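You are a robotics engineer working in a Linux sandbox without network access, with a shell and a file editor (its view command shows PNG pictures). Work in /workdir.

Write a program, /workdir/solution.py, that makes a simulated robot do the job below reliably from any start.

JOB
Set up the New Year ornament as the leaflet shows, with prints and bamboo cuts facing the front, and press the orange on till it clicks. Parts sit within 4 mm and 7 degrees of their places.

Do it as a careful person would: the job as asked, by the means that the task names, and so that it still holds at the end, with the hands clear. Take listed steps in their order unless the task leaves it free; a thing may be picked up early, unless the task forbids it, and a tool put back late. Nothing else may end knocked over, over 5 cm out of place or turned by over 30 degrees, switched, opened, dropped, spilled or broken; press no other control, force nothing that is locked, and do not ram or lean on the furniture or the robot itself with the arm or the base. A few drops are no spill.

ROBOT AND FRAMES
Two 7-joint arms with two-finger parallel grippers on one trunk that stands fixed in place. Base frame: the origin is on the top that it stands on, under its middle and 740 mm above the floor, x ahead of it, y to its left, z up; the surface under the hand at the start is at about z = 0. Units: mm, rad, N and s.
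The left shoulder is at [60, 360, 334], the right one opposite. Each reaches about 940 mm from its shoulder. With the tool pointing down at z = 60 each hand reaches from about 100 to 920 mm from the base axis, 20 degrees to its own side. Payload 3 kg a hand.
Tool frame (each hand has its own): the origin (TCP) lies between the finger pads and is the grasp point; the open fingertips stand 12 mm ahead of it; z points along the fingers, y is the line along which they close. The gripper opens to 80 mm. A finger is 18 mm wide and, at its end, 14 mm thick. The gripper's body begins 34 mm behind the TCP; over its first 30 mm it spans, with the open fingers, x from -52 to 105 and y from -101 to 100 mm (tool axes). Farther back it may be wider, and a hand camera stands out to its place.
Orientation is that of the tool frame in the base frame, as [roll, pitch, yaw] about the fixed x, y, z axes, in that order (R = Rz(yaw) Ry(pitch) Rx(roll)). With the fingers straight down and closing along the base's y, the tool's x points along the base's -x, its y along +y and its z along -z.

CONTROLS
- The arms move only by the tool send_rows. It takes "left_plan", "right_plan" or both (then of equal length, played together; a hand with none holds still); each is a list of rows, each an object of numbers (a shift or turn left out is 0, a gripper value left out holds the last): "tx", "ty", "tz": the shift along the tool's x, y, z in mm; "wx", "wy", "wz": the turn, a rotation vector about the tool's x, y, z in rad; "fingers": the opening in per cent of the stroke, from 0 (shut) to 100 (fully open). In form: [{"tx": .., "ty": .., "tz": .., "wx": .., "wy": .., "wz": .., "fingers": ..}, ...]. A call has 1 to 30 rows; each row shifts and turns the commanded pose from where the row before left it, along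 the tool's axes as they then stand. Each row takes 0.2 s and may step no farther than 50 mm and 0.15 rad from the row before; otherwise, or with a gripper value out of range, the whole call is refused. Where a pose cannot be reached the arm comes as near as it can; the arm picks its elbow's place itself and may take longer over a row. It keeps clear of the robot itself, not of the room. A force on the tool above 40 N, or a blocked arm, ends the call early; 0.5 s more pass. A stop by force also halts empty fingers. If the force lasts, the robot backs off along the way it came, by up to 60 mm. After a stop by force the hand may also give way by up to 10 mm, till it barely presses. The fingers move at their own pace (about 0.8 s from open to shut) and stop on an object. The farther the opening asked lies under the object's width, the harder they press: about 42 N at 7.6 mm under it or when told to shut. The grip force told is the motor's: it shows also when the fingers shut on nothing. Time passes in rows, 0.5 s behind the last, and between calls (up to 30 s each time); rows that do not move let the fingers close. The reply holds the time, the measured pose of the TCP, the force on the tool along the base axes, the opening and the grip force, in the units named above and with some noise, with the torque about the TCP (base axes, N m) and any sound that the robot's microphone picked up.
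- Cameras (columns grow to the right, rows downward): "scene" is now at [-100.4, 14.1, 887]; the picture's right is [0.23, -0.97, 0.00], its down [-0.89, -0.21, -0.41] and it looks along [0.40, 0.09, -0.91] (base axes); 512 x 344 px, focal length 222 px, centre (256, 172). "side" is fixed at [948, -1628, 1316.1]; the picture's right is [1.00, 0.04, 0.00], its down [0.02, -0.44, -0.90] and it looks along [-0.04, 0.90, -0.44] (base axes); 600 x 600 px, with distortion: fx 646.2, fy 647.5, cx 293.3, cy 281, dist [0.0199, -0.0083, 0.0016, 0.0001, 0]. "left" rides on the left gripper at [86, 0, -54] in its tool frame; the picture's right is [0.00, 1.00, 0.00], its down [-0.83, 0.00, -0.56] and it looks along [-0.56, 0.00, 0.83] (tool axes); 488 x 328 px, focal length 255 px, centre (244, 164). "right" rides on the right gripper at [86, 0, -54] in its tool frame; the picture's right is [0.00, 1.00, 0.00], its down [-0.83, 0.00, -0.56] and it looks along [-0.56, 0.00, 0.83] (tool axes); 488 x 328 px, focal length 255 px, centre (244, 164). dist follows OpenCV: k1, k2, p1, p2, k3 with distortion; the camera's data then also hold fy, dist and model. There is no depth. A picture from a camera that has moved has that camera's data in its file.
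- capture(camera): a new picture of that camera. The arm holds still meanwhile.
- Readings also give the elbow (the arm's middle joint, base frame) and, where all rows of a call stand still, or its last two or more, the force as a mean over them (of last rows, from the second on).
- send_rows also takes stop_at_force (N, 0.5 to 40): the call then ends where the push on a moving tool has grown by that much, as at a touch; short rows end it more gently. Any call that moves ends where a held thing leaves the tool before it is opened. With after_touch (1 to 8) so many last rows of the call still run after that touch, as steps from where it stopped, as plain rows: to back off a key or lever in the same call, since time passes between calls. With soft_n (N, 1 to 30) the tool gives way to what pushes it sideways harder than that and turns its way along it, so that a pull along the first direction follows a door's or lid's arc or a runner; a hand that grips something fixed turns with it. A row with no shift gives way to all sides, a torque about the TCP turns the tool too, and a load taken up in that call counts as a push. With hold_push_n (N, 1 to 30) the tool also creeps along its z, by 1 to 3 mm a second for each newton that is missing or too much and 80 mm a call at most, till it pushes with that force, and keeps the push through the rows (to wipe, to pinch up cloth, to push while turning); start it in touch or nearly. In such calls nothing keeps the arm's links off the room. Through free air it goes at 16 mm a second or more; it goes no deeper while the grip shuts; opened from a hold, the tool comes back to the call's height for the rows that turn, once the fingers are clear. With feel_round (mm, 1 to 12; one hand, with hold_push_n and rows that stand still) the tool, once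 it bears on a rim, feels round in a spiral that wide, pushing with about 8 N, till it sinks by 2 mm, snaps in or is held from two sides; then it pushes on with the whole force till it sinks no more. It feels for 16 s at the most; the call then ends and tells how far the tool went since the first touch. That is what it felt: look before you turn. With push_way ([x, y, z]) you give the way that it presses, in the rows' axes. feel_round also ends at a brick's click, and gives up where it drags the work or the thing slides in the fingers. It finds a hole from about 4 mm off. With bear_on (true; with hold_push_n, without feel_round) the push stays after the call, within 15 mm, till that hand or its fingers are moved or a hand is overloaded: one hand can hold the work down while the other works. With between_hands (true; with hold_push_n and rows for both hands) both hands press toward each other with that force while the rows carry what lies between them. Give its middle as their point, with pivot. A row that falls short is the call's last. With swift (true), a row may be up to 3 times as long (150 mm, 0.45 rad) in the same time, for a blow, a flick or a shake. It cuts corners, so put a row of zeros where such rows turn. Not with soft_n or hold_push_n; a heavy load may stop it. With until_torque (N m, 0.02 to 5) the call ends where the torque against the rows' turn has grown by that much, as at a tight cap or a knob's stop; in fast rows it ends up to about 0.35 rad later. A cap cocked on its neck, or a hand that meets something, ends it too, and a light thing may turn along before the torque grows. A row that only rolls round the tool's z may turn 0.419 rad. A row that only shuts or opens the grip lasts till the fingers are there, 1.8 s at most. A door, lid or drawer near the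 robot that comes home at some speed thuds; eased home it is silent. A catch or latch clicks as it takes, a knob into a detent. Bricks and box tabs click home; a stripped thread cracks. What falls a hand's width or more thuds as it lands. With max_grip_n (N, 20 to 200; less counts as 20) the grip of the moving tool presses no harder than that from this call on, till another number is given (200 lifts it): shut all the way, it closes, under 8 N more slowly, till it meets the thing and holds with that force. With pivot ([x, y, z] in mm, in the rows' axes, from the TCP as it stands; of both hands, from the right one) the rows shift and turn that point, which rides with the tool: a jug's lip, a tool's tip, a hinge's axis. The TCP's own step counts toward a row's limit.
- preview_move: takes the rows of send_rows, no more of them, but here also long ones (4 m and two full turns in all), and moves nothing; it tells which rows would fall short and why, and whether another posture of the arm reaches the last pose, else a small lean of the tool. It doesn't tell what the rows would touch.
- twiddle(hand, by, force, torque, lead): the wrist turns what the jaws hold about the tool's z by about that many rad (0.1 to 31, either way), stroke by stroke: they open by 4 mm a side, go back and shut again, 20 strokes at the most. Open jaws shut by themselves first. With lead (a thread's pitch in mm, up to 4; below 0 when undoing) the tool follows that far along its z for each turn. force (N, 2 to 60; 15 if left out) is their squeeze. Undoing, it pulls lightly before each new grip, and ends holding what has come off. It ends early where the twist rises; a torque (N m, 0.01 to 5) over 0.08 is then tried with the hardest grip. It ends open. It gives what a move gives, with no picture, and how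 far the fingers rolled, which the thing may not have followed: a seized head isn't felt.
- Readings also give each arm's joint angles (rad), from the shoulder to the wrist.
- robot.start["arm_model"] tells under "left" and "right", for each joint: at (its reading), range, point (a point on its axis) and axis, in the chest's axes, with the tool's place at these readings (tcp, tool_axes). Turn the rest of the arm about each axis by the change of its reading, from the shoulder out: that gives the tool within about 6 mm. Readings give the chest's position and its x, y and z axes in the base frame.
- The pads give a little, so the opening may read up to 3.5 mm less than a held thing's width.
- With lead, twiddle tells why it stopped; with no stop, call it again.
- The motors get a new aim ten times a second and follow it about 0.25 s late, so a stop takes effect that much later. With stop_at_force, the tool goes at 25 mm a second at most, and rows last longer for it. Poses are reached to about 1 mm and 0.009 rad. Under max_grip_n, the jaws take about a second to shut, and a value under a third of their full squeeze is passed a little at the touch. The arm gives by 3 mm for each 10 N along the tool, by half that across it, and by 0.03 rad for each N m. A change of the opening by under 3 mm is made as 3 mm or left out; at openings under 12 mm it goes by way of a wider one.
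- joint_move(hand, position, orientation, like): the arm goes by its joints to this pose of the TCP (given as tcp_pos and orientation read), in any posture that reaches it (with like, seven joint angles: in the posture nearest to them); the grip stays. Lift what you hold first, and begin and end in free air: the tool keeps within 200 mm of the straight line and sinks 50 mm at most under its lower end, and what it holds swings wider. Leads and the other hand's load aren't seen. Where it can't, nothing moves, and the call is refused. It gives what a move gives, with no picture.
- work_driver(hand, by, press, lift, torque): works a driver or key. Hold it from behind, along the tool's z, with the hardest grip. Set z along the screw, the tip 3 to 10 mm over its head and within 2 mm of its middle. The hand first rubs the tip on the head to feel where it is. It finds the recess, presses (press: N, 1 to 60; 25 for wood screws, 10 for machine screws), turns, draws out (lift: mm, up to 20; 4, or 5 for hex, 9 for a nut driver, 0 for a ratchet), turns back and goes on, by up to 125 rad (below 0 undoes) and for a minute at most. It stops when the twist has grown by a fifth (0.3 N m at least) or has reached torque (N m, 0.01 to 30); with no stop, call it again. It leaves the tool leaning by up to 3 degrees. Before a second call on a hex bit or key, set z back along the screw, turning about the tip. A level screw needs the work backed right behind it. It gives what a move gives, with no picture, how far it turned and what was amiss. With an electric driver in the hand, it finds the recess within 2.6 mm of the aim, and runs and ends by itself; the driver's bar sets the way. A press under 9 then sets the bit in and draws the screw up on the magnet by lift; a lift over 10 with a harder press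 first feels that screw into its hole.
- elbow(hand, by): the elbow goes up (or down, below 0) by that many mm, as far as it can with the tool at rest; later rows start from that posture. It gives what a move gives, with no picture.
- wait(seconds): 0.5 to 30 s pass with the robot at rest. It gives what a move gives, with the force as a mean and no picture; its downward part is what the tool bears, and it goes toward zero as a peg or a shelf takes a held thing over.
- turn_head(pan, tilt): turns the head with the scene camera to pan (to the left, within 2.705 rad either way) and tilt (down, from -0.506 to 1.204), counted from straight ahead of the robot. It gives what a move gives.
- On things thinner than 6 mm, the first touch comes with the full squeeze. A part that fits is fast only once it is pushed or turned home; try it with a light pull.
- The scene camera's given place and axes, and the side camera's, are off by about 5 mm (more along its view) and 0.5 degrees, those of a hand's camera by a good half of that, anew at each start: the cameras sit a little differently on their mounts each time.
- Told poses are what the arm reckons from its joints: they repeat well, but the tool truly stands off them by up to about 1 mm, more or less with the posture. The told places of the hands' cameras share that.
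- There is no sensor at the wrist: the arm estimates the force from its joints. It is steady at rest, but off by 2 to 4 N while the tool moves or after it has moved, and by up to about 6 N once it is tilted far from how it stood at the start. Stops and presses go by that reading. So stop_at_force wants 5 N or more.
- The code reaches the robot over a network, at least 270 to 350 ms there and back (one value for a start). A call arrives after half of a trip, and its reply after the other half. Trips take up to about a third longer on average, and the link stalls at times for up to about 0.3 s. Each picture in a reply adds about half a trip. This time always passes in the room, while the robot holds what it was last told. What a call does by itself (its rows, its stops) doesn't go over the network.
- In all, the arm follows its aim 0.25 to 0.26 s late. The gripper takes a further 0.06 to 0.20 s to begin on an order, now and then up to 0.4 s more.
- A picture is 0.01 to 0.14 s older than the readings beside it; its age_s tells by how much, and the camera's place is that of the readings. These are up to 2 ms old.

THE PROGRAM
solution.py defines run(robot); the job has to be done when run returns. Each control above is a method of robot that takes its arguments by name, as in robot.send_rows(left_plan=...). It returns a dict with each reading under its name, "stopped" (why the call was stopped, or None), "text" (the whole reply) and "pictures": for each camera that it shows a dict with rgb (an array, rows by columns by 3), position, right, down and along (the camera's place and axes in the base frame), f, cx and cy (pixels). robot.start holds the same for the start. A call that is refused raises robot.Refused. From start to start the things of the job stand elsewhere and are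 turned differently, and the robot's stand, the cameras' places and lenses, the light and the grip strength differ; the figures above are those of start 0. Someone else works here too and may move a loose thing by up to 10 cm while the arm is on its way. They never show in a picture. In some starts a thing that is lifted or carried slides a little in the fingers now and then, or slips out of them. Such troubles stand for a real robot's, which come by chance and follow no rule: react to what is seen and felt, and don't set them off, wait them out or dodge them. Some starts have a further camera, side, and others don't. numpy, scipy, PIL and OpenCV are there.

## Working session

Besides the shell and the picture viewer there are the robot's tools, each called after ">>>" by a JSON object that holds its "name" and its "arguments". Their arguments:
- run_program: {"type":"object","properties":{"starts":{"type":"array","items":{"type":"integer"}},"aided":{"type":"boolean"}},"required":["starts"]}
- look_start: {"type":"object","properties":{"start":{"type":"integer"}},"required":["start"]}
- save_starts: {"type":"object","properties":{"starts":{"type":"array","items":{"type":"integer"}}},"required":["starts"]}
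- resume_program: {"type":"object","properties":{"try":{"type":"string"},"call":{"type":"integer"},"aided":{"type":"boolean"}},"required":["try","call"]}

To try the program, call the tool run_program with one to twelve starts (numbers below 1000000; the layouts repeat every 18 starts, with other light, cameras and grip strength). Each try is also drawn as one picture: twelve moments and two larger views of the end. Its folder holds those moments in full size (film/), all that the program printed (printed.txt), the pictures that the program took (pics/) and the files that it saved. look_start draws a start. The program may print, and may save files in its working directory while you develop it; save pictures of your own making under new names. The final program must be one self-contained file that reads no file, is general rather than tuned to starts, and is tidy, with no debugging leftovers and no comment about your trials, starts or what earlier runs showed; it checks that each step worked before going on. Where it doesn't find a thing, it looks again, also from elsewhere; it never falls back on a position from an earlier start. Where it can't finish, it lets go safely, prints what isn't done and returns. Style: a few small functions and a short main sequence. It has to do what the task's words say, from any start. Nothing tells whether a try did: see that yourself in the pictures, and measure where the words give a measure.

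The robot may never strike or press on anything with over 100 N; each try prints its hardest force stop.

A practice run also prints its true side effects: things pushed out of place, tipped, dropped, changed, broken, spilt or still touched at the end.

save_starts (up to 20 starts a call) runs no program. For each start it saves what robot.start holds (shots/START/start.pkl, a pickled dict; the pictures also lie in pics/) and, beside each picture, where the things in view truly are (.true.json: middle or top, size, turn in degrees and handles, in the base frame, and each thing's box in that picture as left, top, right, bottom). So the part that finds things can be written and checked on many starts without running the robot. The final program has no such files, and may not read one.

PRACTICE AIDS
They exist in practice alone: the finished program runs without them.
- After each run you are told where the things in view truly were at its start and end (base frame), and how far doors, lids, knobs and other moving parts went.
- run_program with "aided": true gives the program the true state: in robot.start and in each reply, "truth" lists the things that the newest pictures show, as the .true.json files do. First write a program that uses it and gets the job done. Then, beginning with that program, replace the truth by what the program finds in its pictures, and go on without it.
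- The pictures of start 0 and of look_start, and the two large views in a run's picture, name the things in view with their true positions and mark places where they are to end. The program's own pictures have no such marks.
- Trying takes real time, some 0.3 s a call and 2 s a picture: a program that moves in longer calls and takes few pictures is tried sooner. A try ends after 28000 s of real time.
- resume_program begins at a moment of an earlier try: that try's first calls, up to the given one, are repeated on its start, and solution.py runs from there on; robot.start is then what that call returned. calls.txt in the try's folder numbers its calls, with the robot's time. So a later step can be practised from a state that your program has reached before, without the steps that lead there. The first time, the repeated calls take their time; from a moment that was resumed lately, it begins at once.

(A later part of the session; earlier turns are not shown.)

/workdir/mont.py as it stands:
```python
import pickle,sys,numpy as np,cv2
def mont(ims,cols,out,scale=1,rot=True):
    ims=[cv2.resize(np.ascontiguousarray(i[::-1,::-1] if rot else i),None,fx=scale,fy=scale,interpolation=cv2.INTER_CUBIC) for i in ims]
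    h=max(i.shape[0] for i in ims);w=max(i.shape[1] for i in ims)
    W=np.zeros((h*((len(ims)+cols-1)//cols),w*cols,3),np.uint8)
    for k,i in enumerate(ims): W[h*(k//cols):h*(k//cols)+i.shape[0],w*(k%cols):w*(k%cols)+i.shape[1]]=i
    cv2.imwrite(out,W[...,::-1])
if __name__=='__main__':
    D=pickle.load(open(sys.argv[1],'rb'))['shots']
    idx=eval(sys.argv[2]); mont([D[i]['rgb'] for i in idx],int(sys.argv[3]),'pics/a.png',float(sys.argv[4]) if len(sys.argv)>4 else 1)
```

```bash
cd /workdir && cat src/f_motion* src/g_find*
```

```text
# ---------------------------------------------------------------- moving

FREE_AIR = 90  # the arms travel above this, over any loose part wherever it may be
MARGIN = 18
GLARE = 1.45  # the gain above which a camera no longer shows pale things
PARKED = np.array([-1.5, -0.4, 0, 1.9, 0, 1.5, -0.8])
JOINT_WEIGHTS = np.array([1, 1, 0.8, 1, 0.6, 0.6, 0.3])
MAST = [drum(58, 0, 60), block(96, 32, 0, 110, flat(-20)), drum(40, 0, 680, pose((-10, 0, 100), (0, -0.19, 0))),
        drum(110, 740, 980, flat(-120))]


class Arm(Linkage):
    """An arm's readings, its camera, and what it holds."""

    def __init__(self, start, side):
        super().__init__(start, side)
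        self.side, self.slip, self.load, self.span = side, Node(), None, 0
        self.note(start)
        picture = start['pictures'][side]
        axes = Rotation.from_matrix(np.transpose([picture[k] for k in ('right', 'down', 'along')])).as_matrix()
        self.mount = Node(inv(self.tool) @ frame(axes, picture['position']))
        self.aim, self.gain = self.tool, np.ones(3, np.float32)
        base = flat(*self.points[0, :2])
        self.base = [drum(104, 0, 180, base), drum(85, 0, 280, base), block(110, 110, 0, 80, base @ flat(-70), 60)]

    def note(self, reply):
        """Takes up the readings. `tool` is where the joints put the tool, `stance` where the pictures do."""
        def read(name):
            return np.array(reply[f'{self.side}_{name}'])
        self.tool = frame(Rotation.from_euler('xyz', read('orientation')).as_matrix(), read('tcp_pos'))
        self.q, self.width, self.force = read('joint angles'), float(read('gripper_width')), read('wrist_force')
        self.stance = self.slip.parent = Node(self.tool)

    def reckoned(self, tool):
        """The reading at which the tool will truly have this pose, going by the last fit."""
        return self.tool @ inv(self.stance.T) @ tool

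    def rough_hand(self):
        return np.vstack([ROUGH_HAND, carried(self.slip.T @ self.load.T, bulk(self.load))]) if self.load else ROUGH_HAND

    def rough_balls(self, q):
        tool, links = self.forward(q)
        return np.concatenate([links, carried(tool, self.rough_hand())], -2)


def bulk(thing):
    """A few balls that cover a thing."""
    return balls(8, np.unique((np.vstack([thing.shape.corners, thing.shape.dots[:40]]) / 12).round(), axis=0) * 12)


class Cell:
    """The robot and the things known to stand around it."""

    def __init__(self, robot):
        self.robot, self.things, self.floor, self.newest = robot, [], 280, None
        self.table = ConvexHull(grid((-40, 800), (-740, 740))).equations
        self.arms = [Arm(robot.start, side) for side in ('left', 'right')]
        self.body = MAST + self.arms[0].base + self.arms[1].base  # with the berth that the robot gives itself

    def other(self, arm):
        return self.arms[arm is self.arms[0]]

    def call(self, control, **arguments):
        try:
            reply = getattr(self.robot, control)(**arguments)
        except self.robot.Refused as refusal:
            raise Trouble(f'{control} was refused: {refusal}') from None
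        for arm in self.arms:
            arm.note(reply)
        return reply

    def blocks(self, without=()):
        left_out = [*without, *(arm.load for arm in self.arms)]
        return [b for thing in self.things if thing not in left_out for b in thing.blocks()]

    def shoot(self, *arms):
        """Pictures from these hands, once they have come to rest."""
        self.call('wait', seconds=0.5)
        spheres = [part for a in self.arms
                   for part in (a.forward(a.q)[1], carried(a.tool, HAND_BODY), finger_balls(a.tool, a.width))]
        spheres += [balls(80, np.linspace(a.points[0] * [1, 1, 0], a.points[0], 5)) for a in self.arms]
        spheres = np.vstack([*spheres, balls(60, [[0, 0, 20], [0, 0, 90]])])
        shots = [Shot(arm, self.robot.capture(camera=arm.side)['pictures'][arm.side], spheres, self.table) for arm in arms]
        for shot in shots:
            shot.balance()
        return shots

    def slide(self, arm, tool, step=40, **options):
        """Moves the tool in a straight line. Gives the last reply."""
        start, way = arm.aim, twist(inv(arm.aim) @ tool)
        count = int(max(norm(way[:3]) / step, norm(way[3:]) / 0.1)) + 1
        rows = []
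        for k in range(1, count + 1):
            row = twist(inv(arm.aim) @ start @ pose(*way.reshape(2, 3) * k / count))
            row = np.r_[row[:3].round(1), row[3:].round(3)]
            arm.aim = arm.aim @ pose(row[:3], row[3:])
            rows.append(dict(zip(('tx', 'ty', 'tz', 'wx', 'wy', 'wz'), row.tolist())))
        for k in range(0, count, 30):
            reply = self.call('send_rows', **{f'{arm.side}_plan': rows[k:k + 30]}, **options)
            if reply['stopped']:
                break
        if reply['stopped'] or (apart(arm.aim, arm.tool) > (2.5, 0.03)).any():
            arm.aim = arm.tool
        return reply

    def reach(self, arm, tool, step=40, **options):
        """Slides to a pose that nothing should keep the hand from."""
        for _ in range(2):
            reply = self.slide(arm, tool, step, **options)
            if reply['stopped']:
                raise Trouble(f'the {arm.side} hand was stopped: {reply["stopped"]}')
            if (apart(tool, arm.tool) < (2.5, 0.03)).all():
                return
        raise Trouble(f'the {arm.side} hand fell short')

    def grip(self, arm, opening, **options):
        self.call('send_rows', **{f'{arm.side}_plan': [{'fingers': min(opening / 0.8, 100)}]}, **options)

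    def room(self, arm, q, others=None):
        """How much more than the margins each posture keeps from everything; below 0 it is too near."""
        spheres, other = arm.rough_balls(q), self.other(arm)
        others = other.rough_balls(other.q) if others is None else others
        return np.minimum.reduce([clearance(spheres[..., 5:, :], self.blocks(), self.floor) - MARGIN,
                                  self.robot_room(spheres, others)])

    def robot_room(self, spheres, others):
        """How far an arm's balls keep from the robot's body, the other arm's balls and the arm's own links."""
        own = np.minimum(gap(spheres[..., :5, :], spheres[..., 12:, :]), gap(spheres[..., 5:10, :], spheres[..., 16:, :]))
        return np.minimum.reduce([clearance(spheres[..., 5:, :], self.body), gap(spheres, others) - 24, own - 8])

    def route(self, arm, goal):
        """Postures from here to the goal, with a clear straight way between each two."""
        for spread, count in ((0, 0), (0.25, 60), (0.5, 150), (0.9, 300)):
            extra = arm.q + DICE.uniform(-0.1, 1.1, (count, 1)) * (goal - arm.q) + DICE.normal(0, spread, (count, 7))
            nodes = np.vstack([arm.q, goal, np.clip(extra, arm.low + 0.15, arm.high - 0.15)])
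            room = self.room(arm, nodes)
            keep = (room > 8) | (np.arange(len(nodes)) < 2)
            nodes, room = nodes[keep], np.minimum(room[keep], 0) - 3
            lengths, clear = norm((nodes[:, None] - nodes) * JOINT_WEIGHTS) + 0.3, set()
            for _ in range(80):
                before = dijkstra(lengths, indices=1, return_predecessors=True)[1]
                if before[0] < 0:
                    break
                way = [0]
                while way[-1] != 1:
                    way.append(before[way[-1]])
                for a, b in set(zip(way, way[1:])) - clear:
                    along = np.linspace(nodes[a], nodes[b], int(lengths[a, b] / 0.035))
                    if self.room(arm, along).min() < min(room[a], room[b]):
                        lengths[a, b] = lengths[b, a] = 0
                        break
                    clear.add((a, b))
                else:
                    return nodes[way]
        raise Trouble(f'the {arm.side} arm has no clear way')

    def travel(self, arm, goal):
        """Takes the arm through free air to these joint angles, in short moves."""
        if abs(goal - arm.q).max() < 0.02:
            return
        way, self.newest = self.route(arm, goal), arm
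        for a, b in zip(way, way[1:]):
            for q in np.linspace(a, b, int(abs((b - a) * JOINT_WEIGHTS).max() / 0.7) + 2)[1:]:
                tool = arm.forward(q)[0]
                reply = self.call('joint_move', hand=arm.side, position=tool[:3, 3].tolist(), like=q.tolist(),
                                  orientation=Rotation.from_matrix(tool[:3, :3]).as_euler('xyz').tolist())
                arm.aim = arm.tool if reply['stopped'] else tool
                if reply['stopped']:
                    raise Trouble(f'the {arm.side} arm was stopped: {reply["stopped"]}')

    def rise(self, arm):
        """Lifts the hand straight up into free air."""
        height = headroom(self, arm.aim[None], arm.rough_hand())[0]
        if height > 0:
            self.reach(arm, flat(z=min(height, 250)) @ arm.aim)

    def park(self, arm):
        if abs(arm.q - PARKED).max() > 0.3:
            self.travel(arm, PARKED)

    def make_way(self, arm):
        """Parks the other arm. If this one came later, it leaves first."""
        if self.newest is arm and abs(self.other(arm).q - PARKED).max() > 0.3:
            self.park(arm)
        self.park(self.other(arm))

    def aim_camera(self, arms, spot, distances, tilts, dislike, subjects=(), others=None):
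        """Takes one of the hands to where its camera has a free view of the spot. Gives that arm, or None."""
        heading, tilt, distance = grid(np.arange(0, 360, 20) * DEG, np.multiply(tilts, DEG), distances).T
        looking_down = frame([Y, X, -Z], np.outer(distance, Z))
        cameras = flat(*spot, heading) @ frame(spin(Y, -tilt), np.zeros(3)) @ looking_down
        towards = unit(cameras[:, :3, 3] - spot)
        sight = np.stack([balls(8, spot + towards * s) for s in np.linspace(45, min(distances) - 40, 16)], 1)
        hidden = clearance(sight, self.blocks(subjects) + MAST, -np.inf) < 0
        if others is not None:
            hidden |= gap(sight, others[others[:, 3] > 8]) < -8
        wish, options = 4 * hidden + distance / 200 + dislike(towards), []
        for arm in arms:
            Q = arm.postures(cameras @ inv(arm.mount.T))
            cost = np.nan_to_num(arm.strain(Q) / 2 + norm((Q - arm.q) * JOINT_WEIGHTS) / 6, nan=np.inf) + wish[:, None]
            best = np.argsort(cost, 1)[:, :12:4]
            Q, cost = np.take_along_axis(Q, best[..., None], 1), np.take_along_axis(cost, best, 1)
            Q, cost = Q[cost < np.inf], cost[cost < np.inf] + 10 * (arm.gain.max() > GLARE)
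            if len(Q):
                rooms = self.room(arm, Q, self.other(arm).rough_balls(PARKED) if others is None else others)
                options += [(c, arm, q) for c, q, room in zip(cost, Q, rooms) if room > 3]
        for _, arm, q in sorted(options, key=lambda option: option[0])[:12:3]:
            try:
                if others is None:
                    self.make_way(arm)
                self.travel(arm, q)
                return arm
            except Trouble as trouble:
                print(f'Trying another view: {trouble}')
        return None

    def look(self, spot, distances, tilts, dislike, arms=None, subjects=()):
        """A list with a picture of the spot, or without where no hand gets there."""
        arm = self.aim_camera(arms or self.arms, np.array(spot, float), distances, tilts, dislike, subjects)
        return self.shoot(arm) if arm else []


def headroom(cell, tools, hand):
    """How far each tool has to go up till the hand (balls) is in free air."""
    spheres = carried(tools, hand)
    least = np.maximum(cell.floor + MARGIN + 4 - (spheres[..., 2] - spheres[..., 3]).min(-1), 0)
    height, blocks = np.full(len(tools), np.inf), cell.blocks()
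    for more in range(0, 220, 20):
        low = np.flatnonzero(height == np.inf)
        free = low[clearance(spheres[low] + np.outer(least[low] + more, [0, 0, 1, 0])[:, None], blocks) > MARGIN + 3]
        height[free] = least[free] + more
    return height
# ---------------------------------------------------------------- finding the things

ON_TABLE = leeway(10, 15, lift=0.05, tilt=0.02)
CLEAR = 0.88  # the merit from which a thing counts as seen
EVERYWHERE = np.array([[20, -700], [800, 740]])


def likeness(shots, kind, poses, dots=1500):
    return sum(np.array(shot.likeness(kind, poses, dots)) for shot in shots)


def merit(shots, thing, things):
    """How well the pictures bear a thing out, by its edges and, less, by its colours."""
    (score,), (area,) = likeness(shots, thing.kind, thing.world()[None])
    share, count = support(shots, [thing], things)
    return share * count / (count + 15) + min(score / (area + 50), 2) / 4


def peaks(poses, scores, count, distance, angle):
    """The best poses that differ from each other."""
    best = []
    for k in np.argsort(-scores)[:2000]:
        near = norm(poses[best, :3, 3] - poses[k, :3, 3]) < distance
        if not (near & (poses[best, :3, 0] @ poses[k, :3, 0] > np.cos(angle))).any() and len(best) < count:
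            best.append(k)
    return poses[best]


def climb(shots, kind, poses, step, turn):
    """Moves each pose on the table to where the colours match best."""
    moves = np.vstack([np.zeros(3), np.eye(3), -np.eye(3)]) * [step, step, turn * (kind.period > 0)]
    poses, scores = poses.copy(), np.zeros(len(poses))
    for scale, dots in ((0.6, 500), (0.3, 1000), (0.12, 1500)):
        x, y, yaw = moves.T * scale
        moving = np.arange(len(poses))
        for _ in range(8):
            near = poses[moving, None] @ flat(x, y, 0, yaw)
            found = likeness(shots, kind, near.reshape(-1, 4, 4), dots)[0].reshape(len(near), -1)
            poses[moving], scores[moving] = near[np.arange(len(near)), found.argmax(1)], found.max(1)
            moving = moving[found.argmax(1) > 0]
            if not len(moving):
                break
    return poses, scores


def candidates(shots, kind, things, area):
    """The likeliest poses of a thing on the table between two corners."""
    step, wide = np.clip(kind.shape.radius / 5, 5, 20), np.ptp(kind.shape.corners[:, 0]) > 50
    spots = grid(*(np.arange(low, high, step) for low, high in area.T), [8])
    strange = np.nansum([shot.strangeness(spots) - 0.8 for shot in shots], 0)
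    taken = clearance(balls(5, spots)[:, None], MAST + [b for thing in things for b in thing.blocks()], -np.inf) < 0
    spots = spots[(strange > 0) & ~taken & on_table(shots[0].table, spots)]
    if not len(spots):
        return []
    poses = flat(*spots.T[:2], 0, kind.yaws[:None if wide else 1, None]).reshape(-1, 4, 4)
    poses = peaks(poses, likeness(shots, kind, poses, 60 + int(kind.shape.radius))[0], 10, 4 * step, 40 * DEG)
    return peaks(*climb(shots, kind, poses, step, 15 * DEG), 3, kind.shape.radius, np.pi)


def settle(shots, thing, things):
    """Turns a standing thing to where it fits the pictures best. Gives its merit."""
    kind, tried = thing.kind, []
    poses, scores = climb(shots, kind, flat(*thing.world()[:3, 3], kind.yaws), 4, 8 * DEG)
    starts = peaks(poses, scores, 4, np.inf, min(kind.period / 6, 25) * DEG)
    for T, reaches in [(T, (4, 2.5, 1.5)) for T in starts] + [(starts[0], (12, 8, 6, 4, 2.5, 1.5))]:
        thing.attach(thing.parent, T)
        fit(shots, [thing], things, {thing: ON_TABLE}, reaches)
        tried.append((merit(shots, thing, things), thing.T))
    best, thing.T = max(tried, key=lambda pair: pair[0])
    return best


def locate(shots, kind, things, area):
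    """The best match for a thing of this kind besides the known things: its merit and its pose."""
    if kind is LEAFLET:
        shots = [shot.bleached(things) for shot in shots]
    for shot in shots:
        shot.set_backdrop(things)
    best = 0, None
    for T in candidates(shots, kind, things, area):
        thing = Thing(kind, T)
        best = max(best, (settle(shots, thing, things + [thing]), thing.T), key=lambda pair: pair[0])
        if best[0] > 1:
            break
    return best


def find(cell, shots, kind, things, near=None):
    """The pose of a thing on the table. Where the pictures don't show it clearly, the hands look again."""
    needed = {LEAFLET: 0.4, BOARD: 0.75, FULL_HOLDER: 0.8}.get(kind, CLEAR)
    area = EVERYWHERE if near is None else near[:2] + np.array([[-150], [150]])
    spots, fresh = [near] * 3 * (near is not None) + list(grid((220, 500), (-450, -150, 150, 450), [0])), []
    while True:
        score, T = locate(shots, kind, things, area) if shots else (0, None)
        if score > needed:
            return T
        if not spots:
            raise Trouble(f'the {kind.name} is nowhere to be seen')
        spot, way = spots.pop(0), unit(np.r_[DICE.normal(size=2), 0])
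        area = area if spot is near else EVERYWHERE
        fresh += cell.look(spot, (400, 470), (15, 30), lambda towards: 3 * towards @ way)
        if score > needed - 0.3:
            fresh += cell.look(T[:3, 3], (250, 330, 450), (15, 35), lambda towards: -3 * towards @ way)
        shots = fresh[-4:]


def learn_table(cell, shots):
    """Takes each camera's colour balance and the table's outline from the first pictures."""
    top = []
    for arm in cell.arms:
        points, colours = map(np.vstack, zip(*[shot.bare_table() for shot in shots if shot.arm is arm]))
        table = np.median(colours[(points[:, 0] > 50) & (abs(points[:, 1]) < 450)], 0)
        pads = np.median([shot.pad_colour() for shot in shots if shot.arm is arm], 0)
        arm.gain = np.float32(table / TABLE if table.max() < 248 else pads / PAD)
        top.append(points[agreement(tint(colours / arm.gain), tint(table / arm.gain)) > -1, :2])
    cells, counts = np.unique(np.vstack(top) // 30, axis=0, return_counts=True)
    cell.table = ConvexHull(cells[counts > 2] * 30 + 15).equations
    for shot in shots:
        shot.balance()
        shot.table = cell.table


def overview(cell):
    """Pictures of the whole table from high up."""
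    shots = []
    for arm in cell.arms:
        cell.grip(arm, 80)
        cell.reach(arm, flat(z=max(0, 380 - arm.aim[2, 3])) @ arm.aim)
    for arm in cell.arms:
        cell.park(arm)
    for arm in cell.arms:
        side = np.sign(arm.points[0, 1])
        for x, y in ((180, 100), (330, 500), (540, 300), (440, -60)):
            shots += cell.look([x, side * y, 0], (470, 520), (0, 15, 30), lambda towards: -8 * towards[:, 2], [arm])
        shots += cell.look([680, 100 + side * 100, 80], (520, 570), (30, 40), lambda towards: 8 * towards[:, 0], [arm])
        cell.park(arm)
    if len({shot.arm for shot in shots}) < 2:
        raise Trouble('a hand gets no view of the table')
    learn_table(cell, shots)
    return shots


def calibrate(cell, board, shots):
    """Finds how the cameras sit on the hands, from views of the board all round. Adds these to the shots."""
    for arm in cell.arms:
        ways = np.zeros((1, 3))
        for tilt in (0, 40, 40, 50):
            for shot in cell.look(board.T[:3, 3], (250, 290), [tilt], lambda w: 3 * np.maximum(w @ ways.T, 0).sum(1), [arm]):
                shots.append(shot)
                ways = np.vstack([ways, unit((shot.camera() - board.T)[:3, 3] * [1, 1, 0]) * (tilt > 0)])
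        cell.park(arm)
    loose = {board: leeway(4, 2, 0.05, 0.02), **{arm.mount: leeway(4, 0.5) for arm in cell.arms}}
    fit(shots, [board], cell.things, loose, (5, 4, 3, 2))
    fit(shots, [board], cell.things, loose | {shot.stance: leeway(0.3, 0.05) for shot in shots}, (2, 1.5, 1.5))


def survey(cell):
    """Finds every thing on the table."""
    shots, things = overview(cell), cell.things
    board = Thing(BOARD, find(cell, shots, BOARD, things))
    things.append(board)
    loose = {board: leeway(8, 3, 0.05, 0.02), **{arm.mount: leeway(4, 0.5) for arm in cell.arms}}
    fit(shots, [board], things, loose, (6, 4, 3, 2, 1.5))
    holder = Thing(HOLDER, find(cell, shots, FULL_HOLDER, things))
    things += [holder] + [Thing(kind, T, holder) for kind, T in SLOTS.items() if kind is not HOLDER]
    things.append(Thing(LEAFLET, find(cell, shots, LEAFLET, things)))
    cell.floor = FREE_AIR
    calibrate(cell, board, shots)
    fit(shots, things[1:5], things, {holder: ON_TABLE})
    for kind in (TRAY, FOOT, LARGE, SMALL, FRUIT, BAMBOO, BAMBOO, BARREL, TUB, TUB):
        things.append(Thing(kind, find(cell, shots, kind, things)))
```

```bash
cd /workdir && cat src/h_grasp* src/i_job* src/j_main*
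```

```text
# ---------------------------------------------------------------- choosing a grasp

DOWN = np.diag([-1.0, 1.0, -1.0, 1.0])
SPARE_TO_TAKE, SPARE_TO_LEAVE = (9, 14, 22), (7, 11)  # by how much the jaws may stand wider than the part
HEIGHTS = flat(z=np.array([0, 7, 15, 25, 40, 60, 90, 130])[:, None])


@functools.cache
def grasps(kind):
    """Tool poses in a thing's frame, widths, dislikes, and a family: grasps that only its symmetry tells apart."""
    rows = [(flat(*point, heading * DEG) @ pose(turn=(0, pitch * DEG, 0)) @ DOWN, width, dislike,
             hash((k, pitch, heading % kind.period if kind.period else 0)))
            for k, (point, width, headings, dislike) in enumerate(kind.holds)
            for heading in headings for pitch in range(0, 360, 10)]
    return [np.array(column) for column in zip(*rows)]


def hand_room(tools, widths, spares, blocks):
    """For each tool pose the opening that leaves the most room on the way down to it, and that room."""
    openings = np.clip(np.add.outer(spares, widths), 14, 80)
    rooms = np.tile(clearance(carried(HEIGHTS @ tools, HAND_BODY), blocks, far=12).min(0), (len(spares), 1))
    free = rooms[0] > 0
    for room, opening in zip(rooms, openings if free.any() else ()):
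        fingers = finger_balls(HEIGHTS @ tools[free], opening[free])
        room[free] = np.minimum(room[free], clearance(fingers, blocks, far=12).min(0))
    best = (rooms + openings / 100).argmax(0), np.arange(len(tools))
    return openings[best], rooms[best]


def postures_over(cell, arm, tools):
    """For each tool pose the best posture in free air from which to go straight down to it, and its cost."""
    height = headroom(cell, tools, arm.rough_hand())
    Q = arm.postures(flat(z=np.minimum([0 * height, height, height + 30], 500)) @ tools)
    cost = np.nan_to_num(arm.strain(Q).max(0) + norm(Q[2] - Q[0]) / 2, nan=np.inf)
    few = np.argsort(cost, 1)[:, :21:3]
    Q, cost = np.nan_to_num(np.take_along_axis(Q[:2], few[None, ..., None], 2)), np.take_along_axis(cost, few, 1)
    low, parked = arm.rough_balls(Q[0]), cell.other(arm).rough_balls(PARKED)
    room = np.minimum.reduce([clearance(low[..., 5:16, :], cell.blocks(), 40) - 10, cell.robot_room(low, parked),
                              cell.room(arm, Q[1], parked)])
    cost = np.where(room > 0, cost + 3 * np.exp(-np.maximum(room, 0) / 10), np.inf)
    best = np.arange(len(tools)), cost.argmin(1)
    return Q[1][best], cost[best]


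class Approaches:
    """Ways for the hands to come down to each of some tool poses, with their openings, postures and costs."""

    def __init__(self, cell, arms, tools, widths, spares, blocks):
        tilt, room, self.opening = np.arccos(np.clip(-tools[:, 2, 2], -1, 1)), *np.zeros((2, len(tools)))
        steep = tilt < 65 * DEG
        if steep.any():
            self.opening[steep], room[steep] = hand_room(tools[steep], widths[steep], spares, blocks)
        free = room > 0.8
        self.q, self.cost = np.zeros((len(arms), len(tools), 7)), np.full((len(arms), len(tools)), np.inf)
        for k, arm in enumerate(arms if free.any() else ()):
            self.q[k, free], cost = postures_over(cell, arm, tools[free])
            self.cost[k, free] = cost + 8 * np.exp(-room[free] / 3) + 2 * tilt[free] ** 2


def blocks_with(cell, thing, T):
    """What is in the way once the thing stands at this pose."""
    return cell.blocks([thing]) + Thing(thing.kind, T).blocks()


def ways_to_take(cell, thing):
    holds, widths, *_ = grasps(thing.kind)
    return Approaches(cell, cell.arms, thing.world() @ holds, widths, SPARE_TO_TAKE, cell.blocks())


def ways_to_leave(cell, thing, goal):
    holds, widths, *_ = grasps(thing.kind)
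    return Approaches(cell, cell.arms, goal @ holds, widths, SPARE_TO_LEAVE, blocks_with(cell, thing, goal))


class Pick:
    """The best grasp that serves both to take a thing and to set it at a goal; its cost is infinite if none does."""

    def __init__(self, cell, thing, goal):
        holds, widths, dislikes, family = grasps(thing.kind)
        self.thing, self.taking, self.leaving = thing, ways_to_take(cell, thing), ways_to_leave(cell, thing, goal)
        alike = np.where(family[:, None] == family, self.leaving.cost[:, None], np.inf).min(2)
        self.costs = self.taking.cost + dislikes + alike
        a, k = np.unravel_index(self.costs.argmin(), self.costs.shape)
        self.arm, self.q, self.cost = cell.arms[a], self.taking.q[a, k], self.costs[a, k]
        self.hold, self.width, self.opening = holds[k], widths[k], self.taking.opening[k]


def plan_place(cell, arm, goal):
    """The posture over the goal and the opening to let go with. A thing that is alike all round is turned to suit."""
    thing, hold = arm.load, inv(arm.load.world()) @ arm.stance.T
    turns = flat(yaw=np.arange(0, 360, thing.kind.period or 10) * DEG)
    ways = Approaches(cell, [arm], goal @ turns @ hold, np.full(len(turns), arm.span), SPARE_TO_LEAVE,
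                      blocks_with(cell, thing, goal))
    cost = ways.cost[0] + norm((ways.q[0] - arm.q) * JOINT_WEIGHTS) / 8
    if cost.min() == np.inf:
        raise Trouble(f'the hand has no room to set the {thing.name} there')
    thing.T = thing.T @ inv(turns[cost.argmin()])
    return ways.q[0, cost.argmin()], ways.opening[cost.argmin()]


def stopover(cell, thing, *ways):
    """A pose on a free spot of the table where the thing can be handled with a good grasp of each of these ways."""
    holds, widths, *_ = grasps(thing.kind)
    spots = grid(range(200, 561, 40), range(-440, 441, 40), [0])
    free = clearance(balls(0, spots + 20 * Z)[:, None], cell.blocks() + cell.body, -np.inf, 130)
    free = (free - norm(spots - [380, 0, 0]) / 20) * on_table(cell.table + [0, 0, 70], spots)
    for spot in peaks(flat(*spots[free > 45].T), free[free > 45], 8, 110, np.pi):
        poses, cost = spot @ flat(yaw=np.arange(0, 360, 30) * DEG), 0
        for way in ways:
            good = np.argsort(way.cost.min(0))[:16]
            there = Approaches(cell, cell.arms, (poses[:, None] @ holds[good]).reshape(-1, 4, 4),
                               np.tile(widths[good], len(poses)), SPARE_TO_TAKE, cell.blocks([thing]))
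            cost = cost + (there.cost.reshape(2, len(poses), -1) + way.cost[:, None, good]).min((0, 2))
        if cost.min() < np.inf:
            return poses[cost.argmin()]
    raise Trouble(f'there is no free spot for the {thing.name}')
# ---------------------------------------------------------------- taking and setting a part

GRIP = 25  # N
TOUCH = 7  # N
STANCE = leeway(0.7, 0.1)
SLIP = np.array([3, 0.4, 3, 0.7 * DEG, 5 * DEG, 0.7 * DEG])


class Seat:
    """A part's place on its base; `depth` is how far it sinks into or onto what holds it there."""

    def __init__(self, thing, base, place, depth):
        self.thing, self.base, self.place, self.depth = thing, base, place, depth

    def goal(self):
        front = self.base if self.base.kind.period else self.base.chain()[0]
        return flat(*self.base.world()[:3, 3], yaw_of(front.world())) @ self.place

    def miss(self):
        """How far the part is beside and above its place, and by how much it is tilted and turned."""
        T, period = inv(self.goal()) @ self.thing.world(), self.thing.kind.period * DEG
        turn = abs((yaw_of(T) + period / 2) % period - period / 2) if period else 0
        return np.array([norm(T[:2, 3]), T[2, 3], np.arccos(min(T[2, 2], 1)) / DEG, turn / DEG])

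    def taken(self):
        return (abs(self.miss()) < (2.5, 2.5, 4, 5)).all()


def seen(cell, shots, thing):
    """The merit of a thing where it is believed to be."""
    for shot in shots:
        shot.set_backdrop([other for other in cell.things if other is not thing])
    return merit(shots, thing, cell.things)


def from_front(thing):
    """A dislike of all views but those of the thing's front."""
    return lambda towards: 4 * towards @ thing.world()[:3, 1]


def study(cell, thing):
    """Makes out from close by which way a thing faces."""
    shots = []
    for _ in range(4):
        spot = apply(thing.world(), thing.shape.middle)
        shots += cell.look(spot, (190, 230, 270), (40, 50), from_front(thing), subjects=[thing])
        if not shots or seen(cell, shots, thing) < 0.3 or settle(shots, thing, cell.things) < CLEAR:
            raise Lost(thing)
        if min(unit((shot.camera()[:3, 3] - spot) * [1, 1, 0]) @ thing.world()[:3, 1] for shot in shots) < -0.5:
            return


class Lost(Trouble):
    def __init__(self, thing):
        super().__init__(f'the {thing.name} is not where it was')
        self.thing = thing


def seize(cell, pick, force):
    """Brings the hand down to a thing, as its camera guides it, and shuts the fingers."""
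    arm, thing = pick.arm, pick.thing
    cell.make_way(arm)
    cell.travel(arm, pick.q)
    shots = cell.shoot(arm)
    cell.grip(arm, pick.opening)
    tips = (thing.world() @ pick.hold)[2, 3] - 15
    above = apply(thing.world(), thing.shape.corners)[:, 2].max() + 10 - tips
    for height in (above, 0):
        fit(shots, [thing], cell.things, {thing: leeway(2, 3, 0.3, 0.1)})
        LOG('take', cell, thing, shots)
        if seen(cell, shots, thing) < 0.4:
            raise Lost(thing)
        cell.reach(arm, flat(z=height) @ thing.world() @ pick.hold, stop_at_force=12)
        shots = cell.shoot(arm)
    fit(shots, [thing], cell.things, {thing: leeway(2, 3, 0.3, 0.1)})
    LOG('between', cell, thing, shots)
    cell.grip(arm, 0, max_grip_n=force)
    LOG('gripped %s %.1f of %.1f pitch %.0f cost %.0f' % (arm.side, arm.width, pick.width, np.arcsin(pick.hold[2, 0]) / DEG, pick.cost), cell, thing, [])
    if not -4.5 < arm.width - pick.width < 3 or arm.width < 0.4:
        raise Lost(thing)


def take(cell, pick):
    """Picks a part up."""
    arm, thing = pick.arm, pick.thing
    seize(cell, pick, GRIP)
    arm.slip.T, arm.load, arm.span = np.eye(4), thing, pick.width
    thing.attach(arm.slip)
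    thing.T = flat(y=-apply(thing.T, pick.hold[:3, 3])[1]) @ thing.T
    cell.reach(arm, flat(z=22) @ arm.aim, step=6)
    cell.rise(arm)


def watch(cell, arms, seat):
    """Measures the part against its base."""
    shots, thing, board = cell.shoot(*arms), seat.thing, seat.base.chain()[0]
    loose = {shot.stance: STANCE for shot in shots}
    loose |= {seat.base: leeway(0.3, 0.3, 0.01, 0.01), board: leeway(1.5, 0.7, 0.01, 0.01)}
    if thing is arms[0].load:
        loose |= {arms[0].slip: SLIP, thing: leeway(0.2, 3, tilt=0.3)}
    else:
        loose[thing] = leeway(2, 4, tilt=2)
    fit(shots, [thing, *seat.base.chain()], cell.things, loose, (6, 4, 3, 2, 1.5, 1.5))
    LOG('watch', cell, thing, shots, seat)
    return shots


def steer(arm, goal):
    """The tool pose that takes the load to the goal. A slight turn is left out, as it would be less exact."""
    now = arm.load.world()
    if apart(now, goal)[1] * max(arm.load.shape.radius, 50) < 0.7:
        return frame(arm.aim[:3, :3], arm.tool[:3, 3] + goal[:3, 3] - now[:3, 3])
    return arm.reckoned(goal @ inv(now) @ arm.stance.T)


def bring_watcher(cell, arm, seat):
    """Puts the other hand where it sees the part go in. Gives the arms whose cameras are of use."""
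    thing, goal = seat.thing, seat.goal()
    hand = carried(goal @ inv(thing.world()) @ arm.stance.T, arm.rough_hand())
    lower = arm.postures(goal @ inv(thing.world()) @ arm.stance.T)
    lower = arm.forward(lower[np.nan_to_num(norm(lower - arm.q), nan=np.inf).argmin()])[1]
    others = np.vstack([arm.rough_balls(arm.q), hand, np.nan_to_num(lower)])
    own = unit((arm.tool @ arm.mount.T - arm.tool)[:3, 3] * [1, 1, 0])
    front = goal[:3, 1] * (2 if thing.kind in (BAMBOO, BARREL, FAN, SCREEN) else 0.5)
    watcher = cell.aim_camera([cell.other(arm)], goal[:3, 3] + (seat.depth + 8) * Z, (200, 240, 280, 340), (40, 50, 60),
                              lambda towards: towards @ front + 1.5 * (towards @ own) ** 2, seat.base.chain(), others)
    return [arm, watcher] if watcher else [arm]


def insert(cell, arms, seat):
    """Lines the held part up over its place and lets it sink in, till it is there or meets something."""
    arm = arms[0]
    for height in (seat.depth + 20, seat.depth + 4, seat.depth + 4, seat.depth + 4):
        cell.reach(arm, steer(arm, flat(z=height) @ seat.goal()), stop_at_force=12)
        watch(cell, arms, seat)
        if height < seat.depth + 10 and (seat.miss()[[0, 2, 3]] < (0.8, 1.2, 1.2)).all():
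            break
    tool = steer(arm, flat(z=0.5) @ seat.goal())
    cell.reach(arm, flat(z=seat.depth + 2.5) @ tool)
    reply = cell.slide(arm, tool, step=1.3, stop_at_force=TOUCH)
    LOG('inserted %s %s' % (reply['stopped'], arm.force), cell, seat.thing, [])
    watch(cell, arms, seat)


def put(cell, arm, seat):
    """Sets the held part in its place and lets go."""
    thing = seat.thing
    q, opening = plan_place(cell, arm, seat.goal())
    cell.travel(arm, q)
    arms = bring_watcher(cell, arm, seat)
    for _ in range(3):
        insert(cell, arms, seat)
        if thing.kind is FRUIT:
            reply = cell.call('send_rows', **{f'{arm.side}_plan': [{}] * 12}, hold_push_n=28, push_way=(-arm.tool[2, :3]).tolist())
            print(reply['text'], list(reply))
            arm.aim = arm.tool
            watch(cell, arms, seat)
        if seat.taken():
            break
    else:
        raise Trouble(f'the {thing.name} does not go into its place')
    cell.grip(arm, opening)
    thing.attach(seat.base)
    arm.load = None
    cell.reach(arm, flat(z=25) @ arm.aim, step=8)
    cell.rise(arm)
    watch(cell, arms, seat)
    if not seat.taken():
        raise Trouble(f'the {thing.name} does not sit right')
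    T = thing.world()
    thing.attach(seat.base if seat.depth else None, flat(*T[:2, 3], seat.goal()[2, 3], yaw_of(T)))
# ---------------------------------------------------------------- the job

def leaflet_steps(things):
    """The seats, in the order of the leaflet."""
    def the(kind, number=0):
        return [thing for thing in things if thing.kind is kind][number]
    board = the(BOARD)
    return [Seat(the(FOOT), board, flat(0, 0, 14), 7), Seat(the(SCREEN), board, flat(0, 70, 14), 18),
            Seat(the(TRAY), the(FOOT), flat(0, 0, 36), 8),
            Seat(the(LARGE), the(TRAY), flat(0, -5, 11.3), 10.5), Seat(the(FAN), the(TRAY), flat(0, 38, 11), 18),
            Seat(the(SMALL), the(LARGE), flat(0, 0, 26), 8),
            Seat(the(FRUIT), the(SMALL), flat(0, 0, 22), 7),
            Seat(the(TUB), board, flat(-100, 18, 14), 8), Seat(the(TUB, 1), board, flat(100, 18, 14), 8),
            Seat(the(BAMBOO), the(TUB), flat(0, 0, 4), 30), Seat(the(BAMBOO, 1), the(TUB, 1), flat(0, 0, 4), 30),
            Seat(the(BARREL), board, flat(80, -50, 14), 8), Seat(the(PLAQUE), board, flat(-80, -52, 14), 12)]


def loose_parts(cell):
    """The parts that stand on the bare table."""
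    return [thing for thing in cell.things if not thing.parent and thing.kind not in (BOARD, HOLDER, LEAFLET)]


def move(cell, pick, seat):
    if pick.cost == np.inf:
        raise Trouble(f'no hand has room to take the {seat.thing.name}')
    take(cell, pick)
    put(cell, pick.arm, seat)


def set_aside(cell, thing, *ways):
    """Stands a part on a free spot."""
    board, spot = cell.things[0], stopover(cell, thing, *ways)
    LOG('aside to %s' % spot[:2, 3], cell, thing, [])
    move(cell, Pick(cell, thing, spot), Seat(thing, board, inv(board.world()) @ spot, 0))


def choose(cell, seat):
    """The best pick for a seat. Of two parts that are alike, the handier becomes the seat's."""
    thing, loose = seat.thing, loose_parts(cell)
    picks = [Pick(cell, part, seat.goal()) for part in {thing, *(t for t in loose if t.kind is thing.kind)}]
    pick = min(picks, key=lambda p: (p.cost, p.taking.cost.min()))
    thing.T, pick.thing.T, pick.thing = pick.thing.T, thing.T, thing
    return pick


def set_up(cell, seat):
    """Brings a part to its seat. Where no one grasp will do, it or a neighbour is first stood elsewhere."""
    thing = seat.thing
    for _ in range(4):
        pick = choose(cell, seat)
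        if pick.cost < np.inf:
            return move(cell, pick, seat)
        if pick.leaving.cost.min() == np.inf:
            break
        if pick.taking.cost.min() < np.inf and thing.kind not in SLOTS:
            set_aside(cell, thing, pick.taking, pick.leaving)
        else:
            neighbour = min((t for t in loose_parts(cell) if t is not thing), key=lambda t: apart(t.T, thing.world())[0])
            set_aside(cell, neighbour, ways_to_take(cell, neighbour))
    raise Trouble(f'no hand has room to set the {thing.name}')


def run(robot):
    cell = Cell(robot)
    survey(cell)
    for thing in cell.things:
        if thing.kind in (BAMBOO, BARREL):
            study(cell, thing)
    LOG('survey', cell, None, [])
    for seat in leaflet_steps(cell.things):
        set_up(cell, seat)
    for arm in cell.arms:
        cell.park(arm)
```

```bash
cd /workdir; cat lib.py; ls runs; cat t21.py; ls runs/020* | head -30
```

```text
"""offline helpers: rebuilds a Cell and Shots from a survey.pkl"""
import pickle,glob,time,sys,numpy as np,cv2
src=''.join(open(f).read()+'\n' for f in sorted(glob.glob('/workdir/src/*.py')))
import os
open('/workdir/_joined%d.tmp'%os.getpid(),'w').write(src); os.replace('/workdir/_joined%d.tmp'%os.getpid(),'/workdir/_joined.py')
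from _joined import *
import _joined as S
from mont import mont
np.set_printoptions(precision=2,suppress=True,linewidth=170)
KINDS={'lacquer board':BOARD,'offering stand foot':FOOT,'offering tray':TRAY,'large mochi':LARGE,'small mochi':SMALL,'straw tub':TUB,'bamboo bundle':BAMBOO,'sake barrel':BARREL,'gold screen':SCREEN,'red fan':FAN,'greeting plaque':PLAQUE,'toy orange':FRUIT,'leaflet':LEAFLET,'ornament holder':HOLDER}
class Fake:
    def __init__(s,start): s.start=start
def true_things(truth):
    return [Thing(KINDS[t['name']],flat(*t['centre'][:2],t['foot_top_z'][0],t['yaw']*DEG)) for t in truth if t['name'] in KINDS]
def load(path):
    D=pickle.load(open(path,'rb')); cell=Cell(Fake(D['start'])); shots=[]
    for r in D['raw']:
        arm=cell.arms[r['side']=='right']; arm.stance=Node(r['tool']); s=Shot(arm,r['pic'],r['balls'],cell.table); s.raw=r['pic']['rgb']; shots.append(s)
    learn_table(cell,shots[:8])
    for s in shots[8:]: s.balance(); s.table=cell.table
    return cell,shots,D
def draw(shot,things,allthings=None,k=2,img=None):
    im=cv2.resize(np.clip(shot.image if img is None else img,0,255).astype(np.uint8),None,fx=k,fy=k,interpolation=cv2.INTER_CUBIC)
    for t in things:
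        p,w,st=shot.outline(t,allthings or things)
        if len(p):
            for u in (shot.project(t,p,w)[1]+.5)*k: im[int(u[1]),int(u[0])]=(0,255,255)
    return im
SURVEYS=sorted(glob.glob('/workdir/runs/*/survey.pkl'))
def posed(path):
    """a survey with mounts and things fitted from the truth"""
    cell,shots,D=load(path); things=true_things(D['truth']); board=[t for t in things if t.kind is BOARD][0]; n=D['n']
    loose={board:leeway(3,2,.1,.01),**{a.mount:leeway(4,.6) for a in cell.arms}}
    fit(shots[n:],[board],things,loose,(8,6,4,3,2,1.5))
    loose.update({s.stance:leeway(.3,.05) for s in shots}); loose.update({t:leeway(.4,.4,.01,.01) for t in things if t is not board})
    fit(shots,things,things,loose,(4,2,1.5))
    return cell,shots,D,things
BYNAME={k.name:k for k in (BOARD,HOLDER,LEAFLET,FOOT,SCREEN,TRAY,LARGE,FAN,SMALL,FRUIT,TUB,BAMBOO,BARREL,PLAQUE)}
class FakeArm: pass
def snap(run,n):
    """a logged moment: shots, things, the subject, the record"""
    D=pickle.load(open(glob.glob(f'/workdir/runs/{run}')[0]+'/s%03d.pkl'%n,'rb')); shots=[]
    for r in D['shots']:
        a=FakeArm(); a.side=r['side']; a.stance=Node(r['stance']); a.mount=Node(r['mount']); a.gain=r['gain']
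        rgb=cv2.imdecode(r['jpg'],1)
        s=Shot(a,dict(rgb=rgb,f=r['f'],cx=r['centre'][0]+.5,cy=r['centre'][1]+.5),r['balls'],r['table']); s.balance(); s.raw=rgb; s.rec=r; shots.append(s)
    things=[Thing(BYNAME[name],T) for name,T in D['things']]
    return shots,things,things[D['thing']],D
def zoom(shot,thing,things,size=480,subjects=None,plain=False,pad=1.25):
    c=apply(shot.view(thing),thing.shape.middle); u=shot.pixels(c); r=max(min(thing.shape.radius*pad/max(c[2],50)*shot.f,200),20); k=size/2/r
    M=np.array([[k,0,size/2-k*u[0]],[0,k,size/2-k*u[1]]]); im=cv2.warpAffine(np.clip(shot.image,0,255).astype(np.uint8),M,(size,size),flags=cv2.INTER_CUBIC)
    if not plain:
        for t in subjects or [thing]:
            p,w,st=shot.outline(t,things)
            if len(p):
                for v,s in zip(shot.project(t,p,w)[1]*k+M[:,2],st): cv2.circle(im,(int(v[0]),int(v[1])),1,(0,255,255) if norm(s)>45 else (255,0,255),-1)
    return im
def sheet(ims,name,cols=4):
    ims=list(ims)
    while len(ims)%cols: ims.append(ims[0]*0)
    cv2.imwrite('/workdir/pics/'+name,np.vstack([np.hstack(ims[i:i+cols]) for i in range(0,len(ims),cols)])[...,::-1])
002_start5
003_start6
004_start6
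005_start12
006_start4
007_start9
008_start14
011_start4
012_start4
013_start0
014_start0
015_start1
015_start14
015_start2
015_start3
015_start35
015_start5
015_start53
015_start54
016_start3
017_start3
017_start4
018_start4
018_start6
019_start10
019_start11
019_start13
019_start15
019_start16
019_start17
019_start24
019_start27
019_start6
019_start7
019_start8
019_start9
020_start1
020_start10
020_start13
020_start4
020_start8
from lib import *
LAY=pickle.load(open('layouts.pkl','rb'))
n=int(sys.argv[1])
start=pickle.load(open(f'shots/{n}/start.pkl','rb'))
cell=Cell(Fake(start)); cell.things=true_things(LAY[n]); cell.floor=FREE_AIR
for a in cell.arms: a.q=PARKED
b=[t for t in cell.things if t.kind is BOARD][0]; T0=b.T
seats=leaflet_steps(cell.things); home=[(s.thing.T) for s in seats]
for yaw in (-27,-15,0,15,27):
    line='  %3d '%yaw
    for az in [-60,-30,0,30]:
        d=46*np.array([np.cos(az*DEG),np.sin(az*DEG)])
        b.T=flat(*d)@T0@flat(yaw=yaw*DEG)
        for s,T in zip(seats,home): s.thing.parent,s.thing.T=None,T
        worst=[]
        for k,s in enumerate(seats):
            if k>=7: worst.append(int(np.isfinite(ways_to_leave(cell,s.thing,s.goal()).cost).sum()))
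            s.thing.attach(s.base,s.goal())
        line+=' %s:%s'%(az,worst)
    print(line,flush=True)
print([(t.name,t.T[:2,3].round().tolist()) for t in true_things(LAY[n])])
runs/020_start1:
calls.txt
film
film.png
log.txt
pics
printed.txt
s002.pkl
s003.pkl
s004.pkl
s006.pkl
s007.pkl
s009.pkl
s010.pkl
s011.pkl
s012.pkl
s013.pkl
s015.pkl
s016.pkl
s018.pkl
s019.pkl
solution.py

runs/020_start10:
calls.txt
film
film.png
log.txt
pics
printed.txt
```

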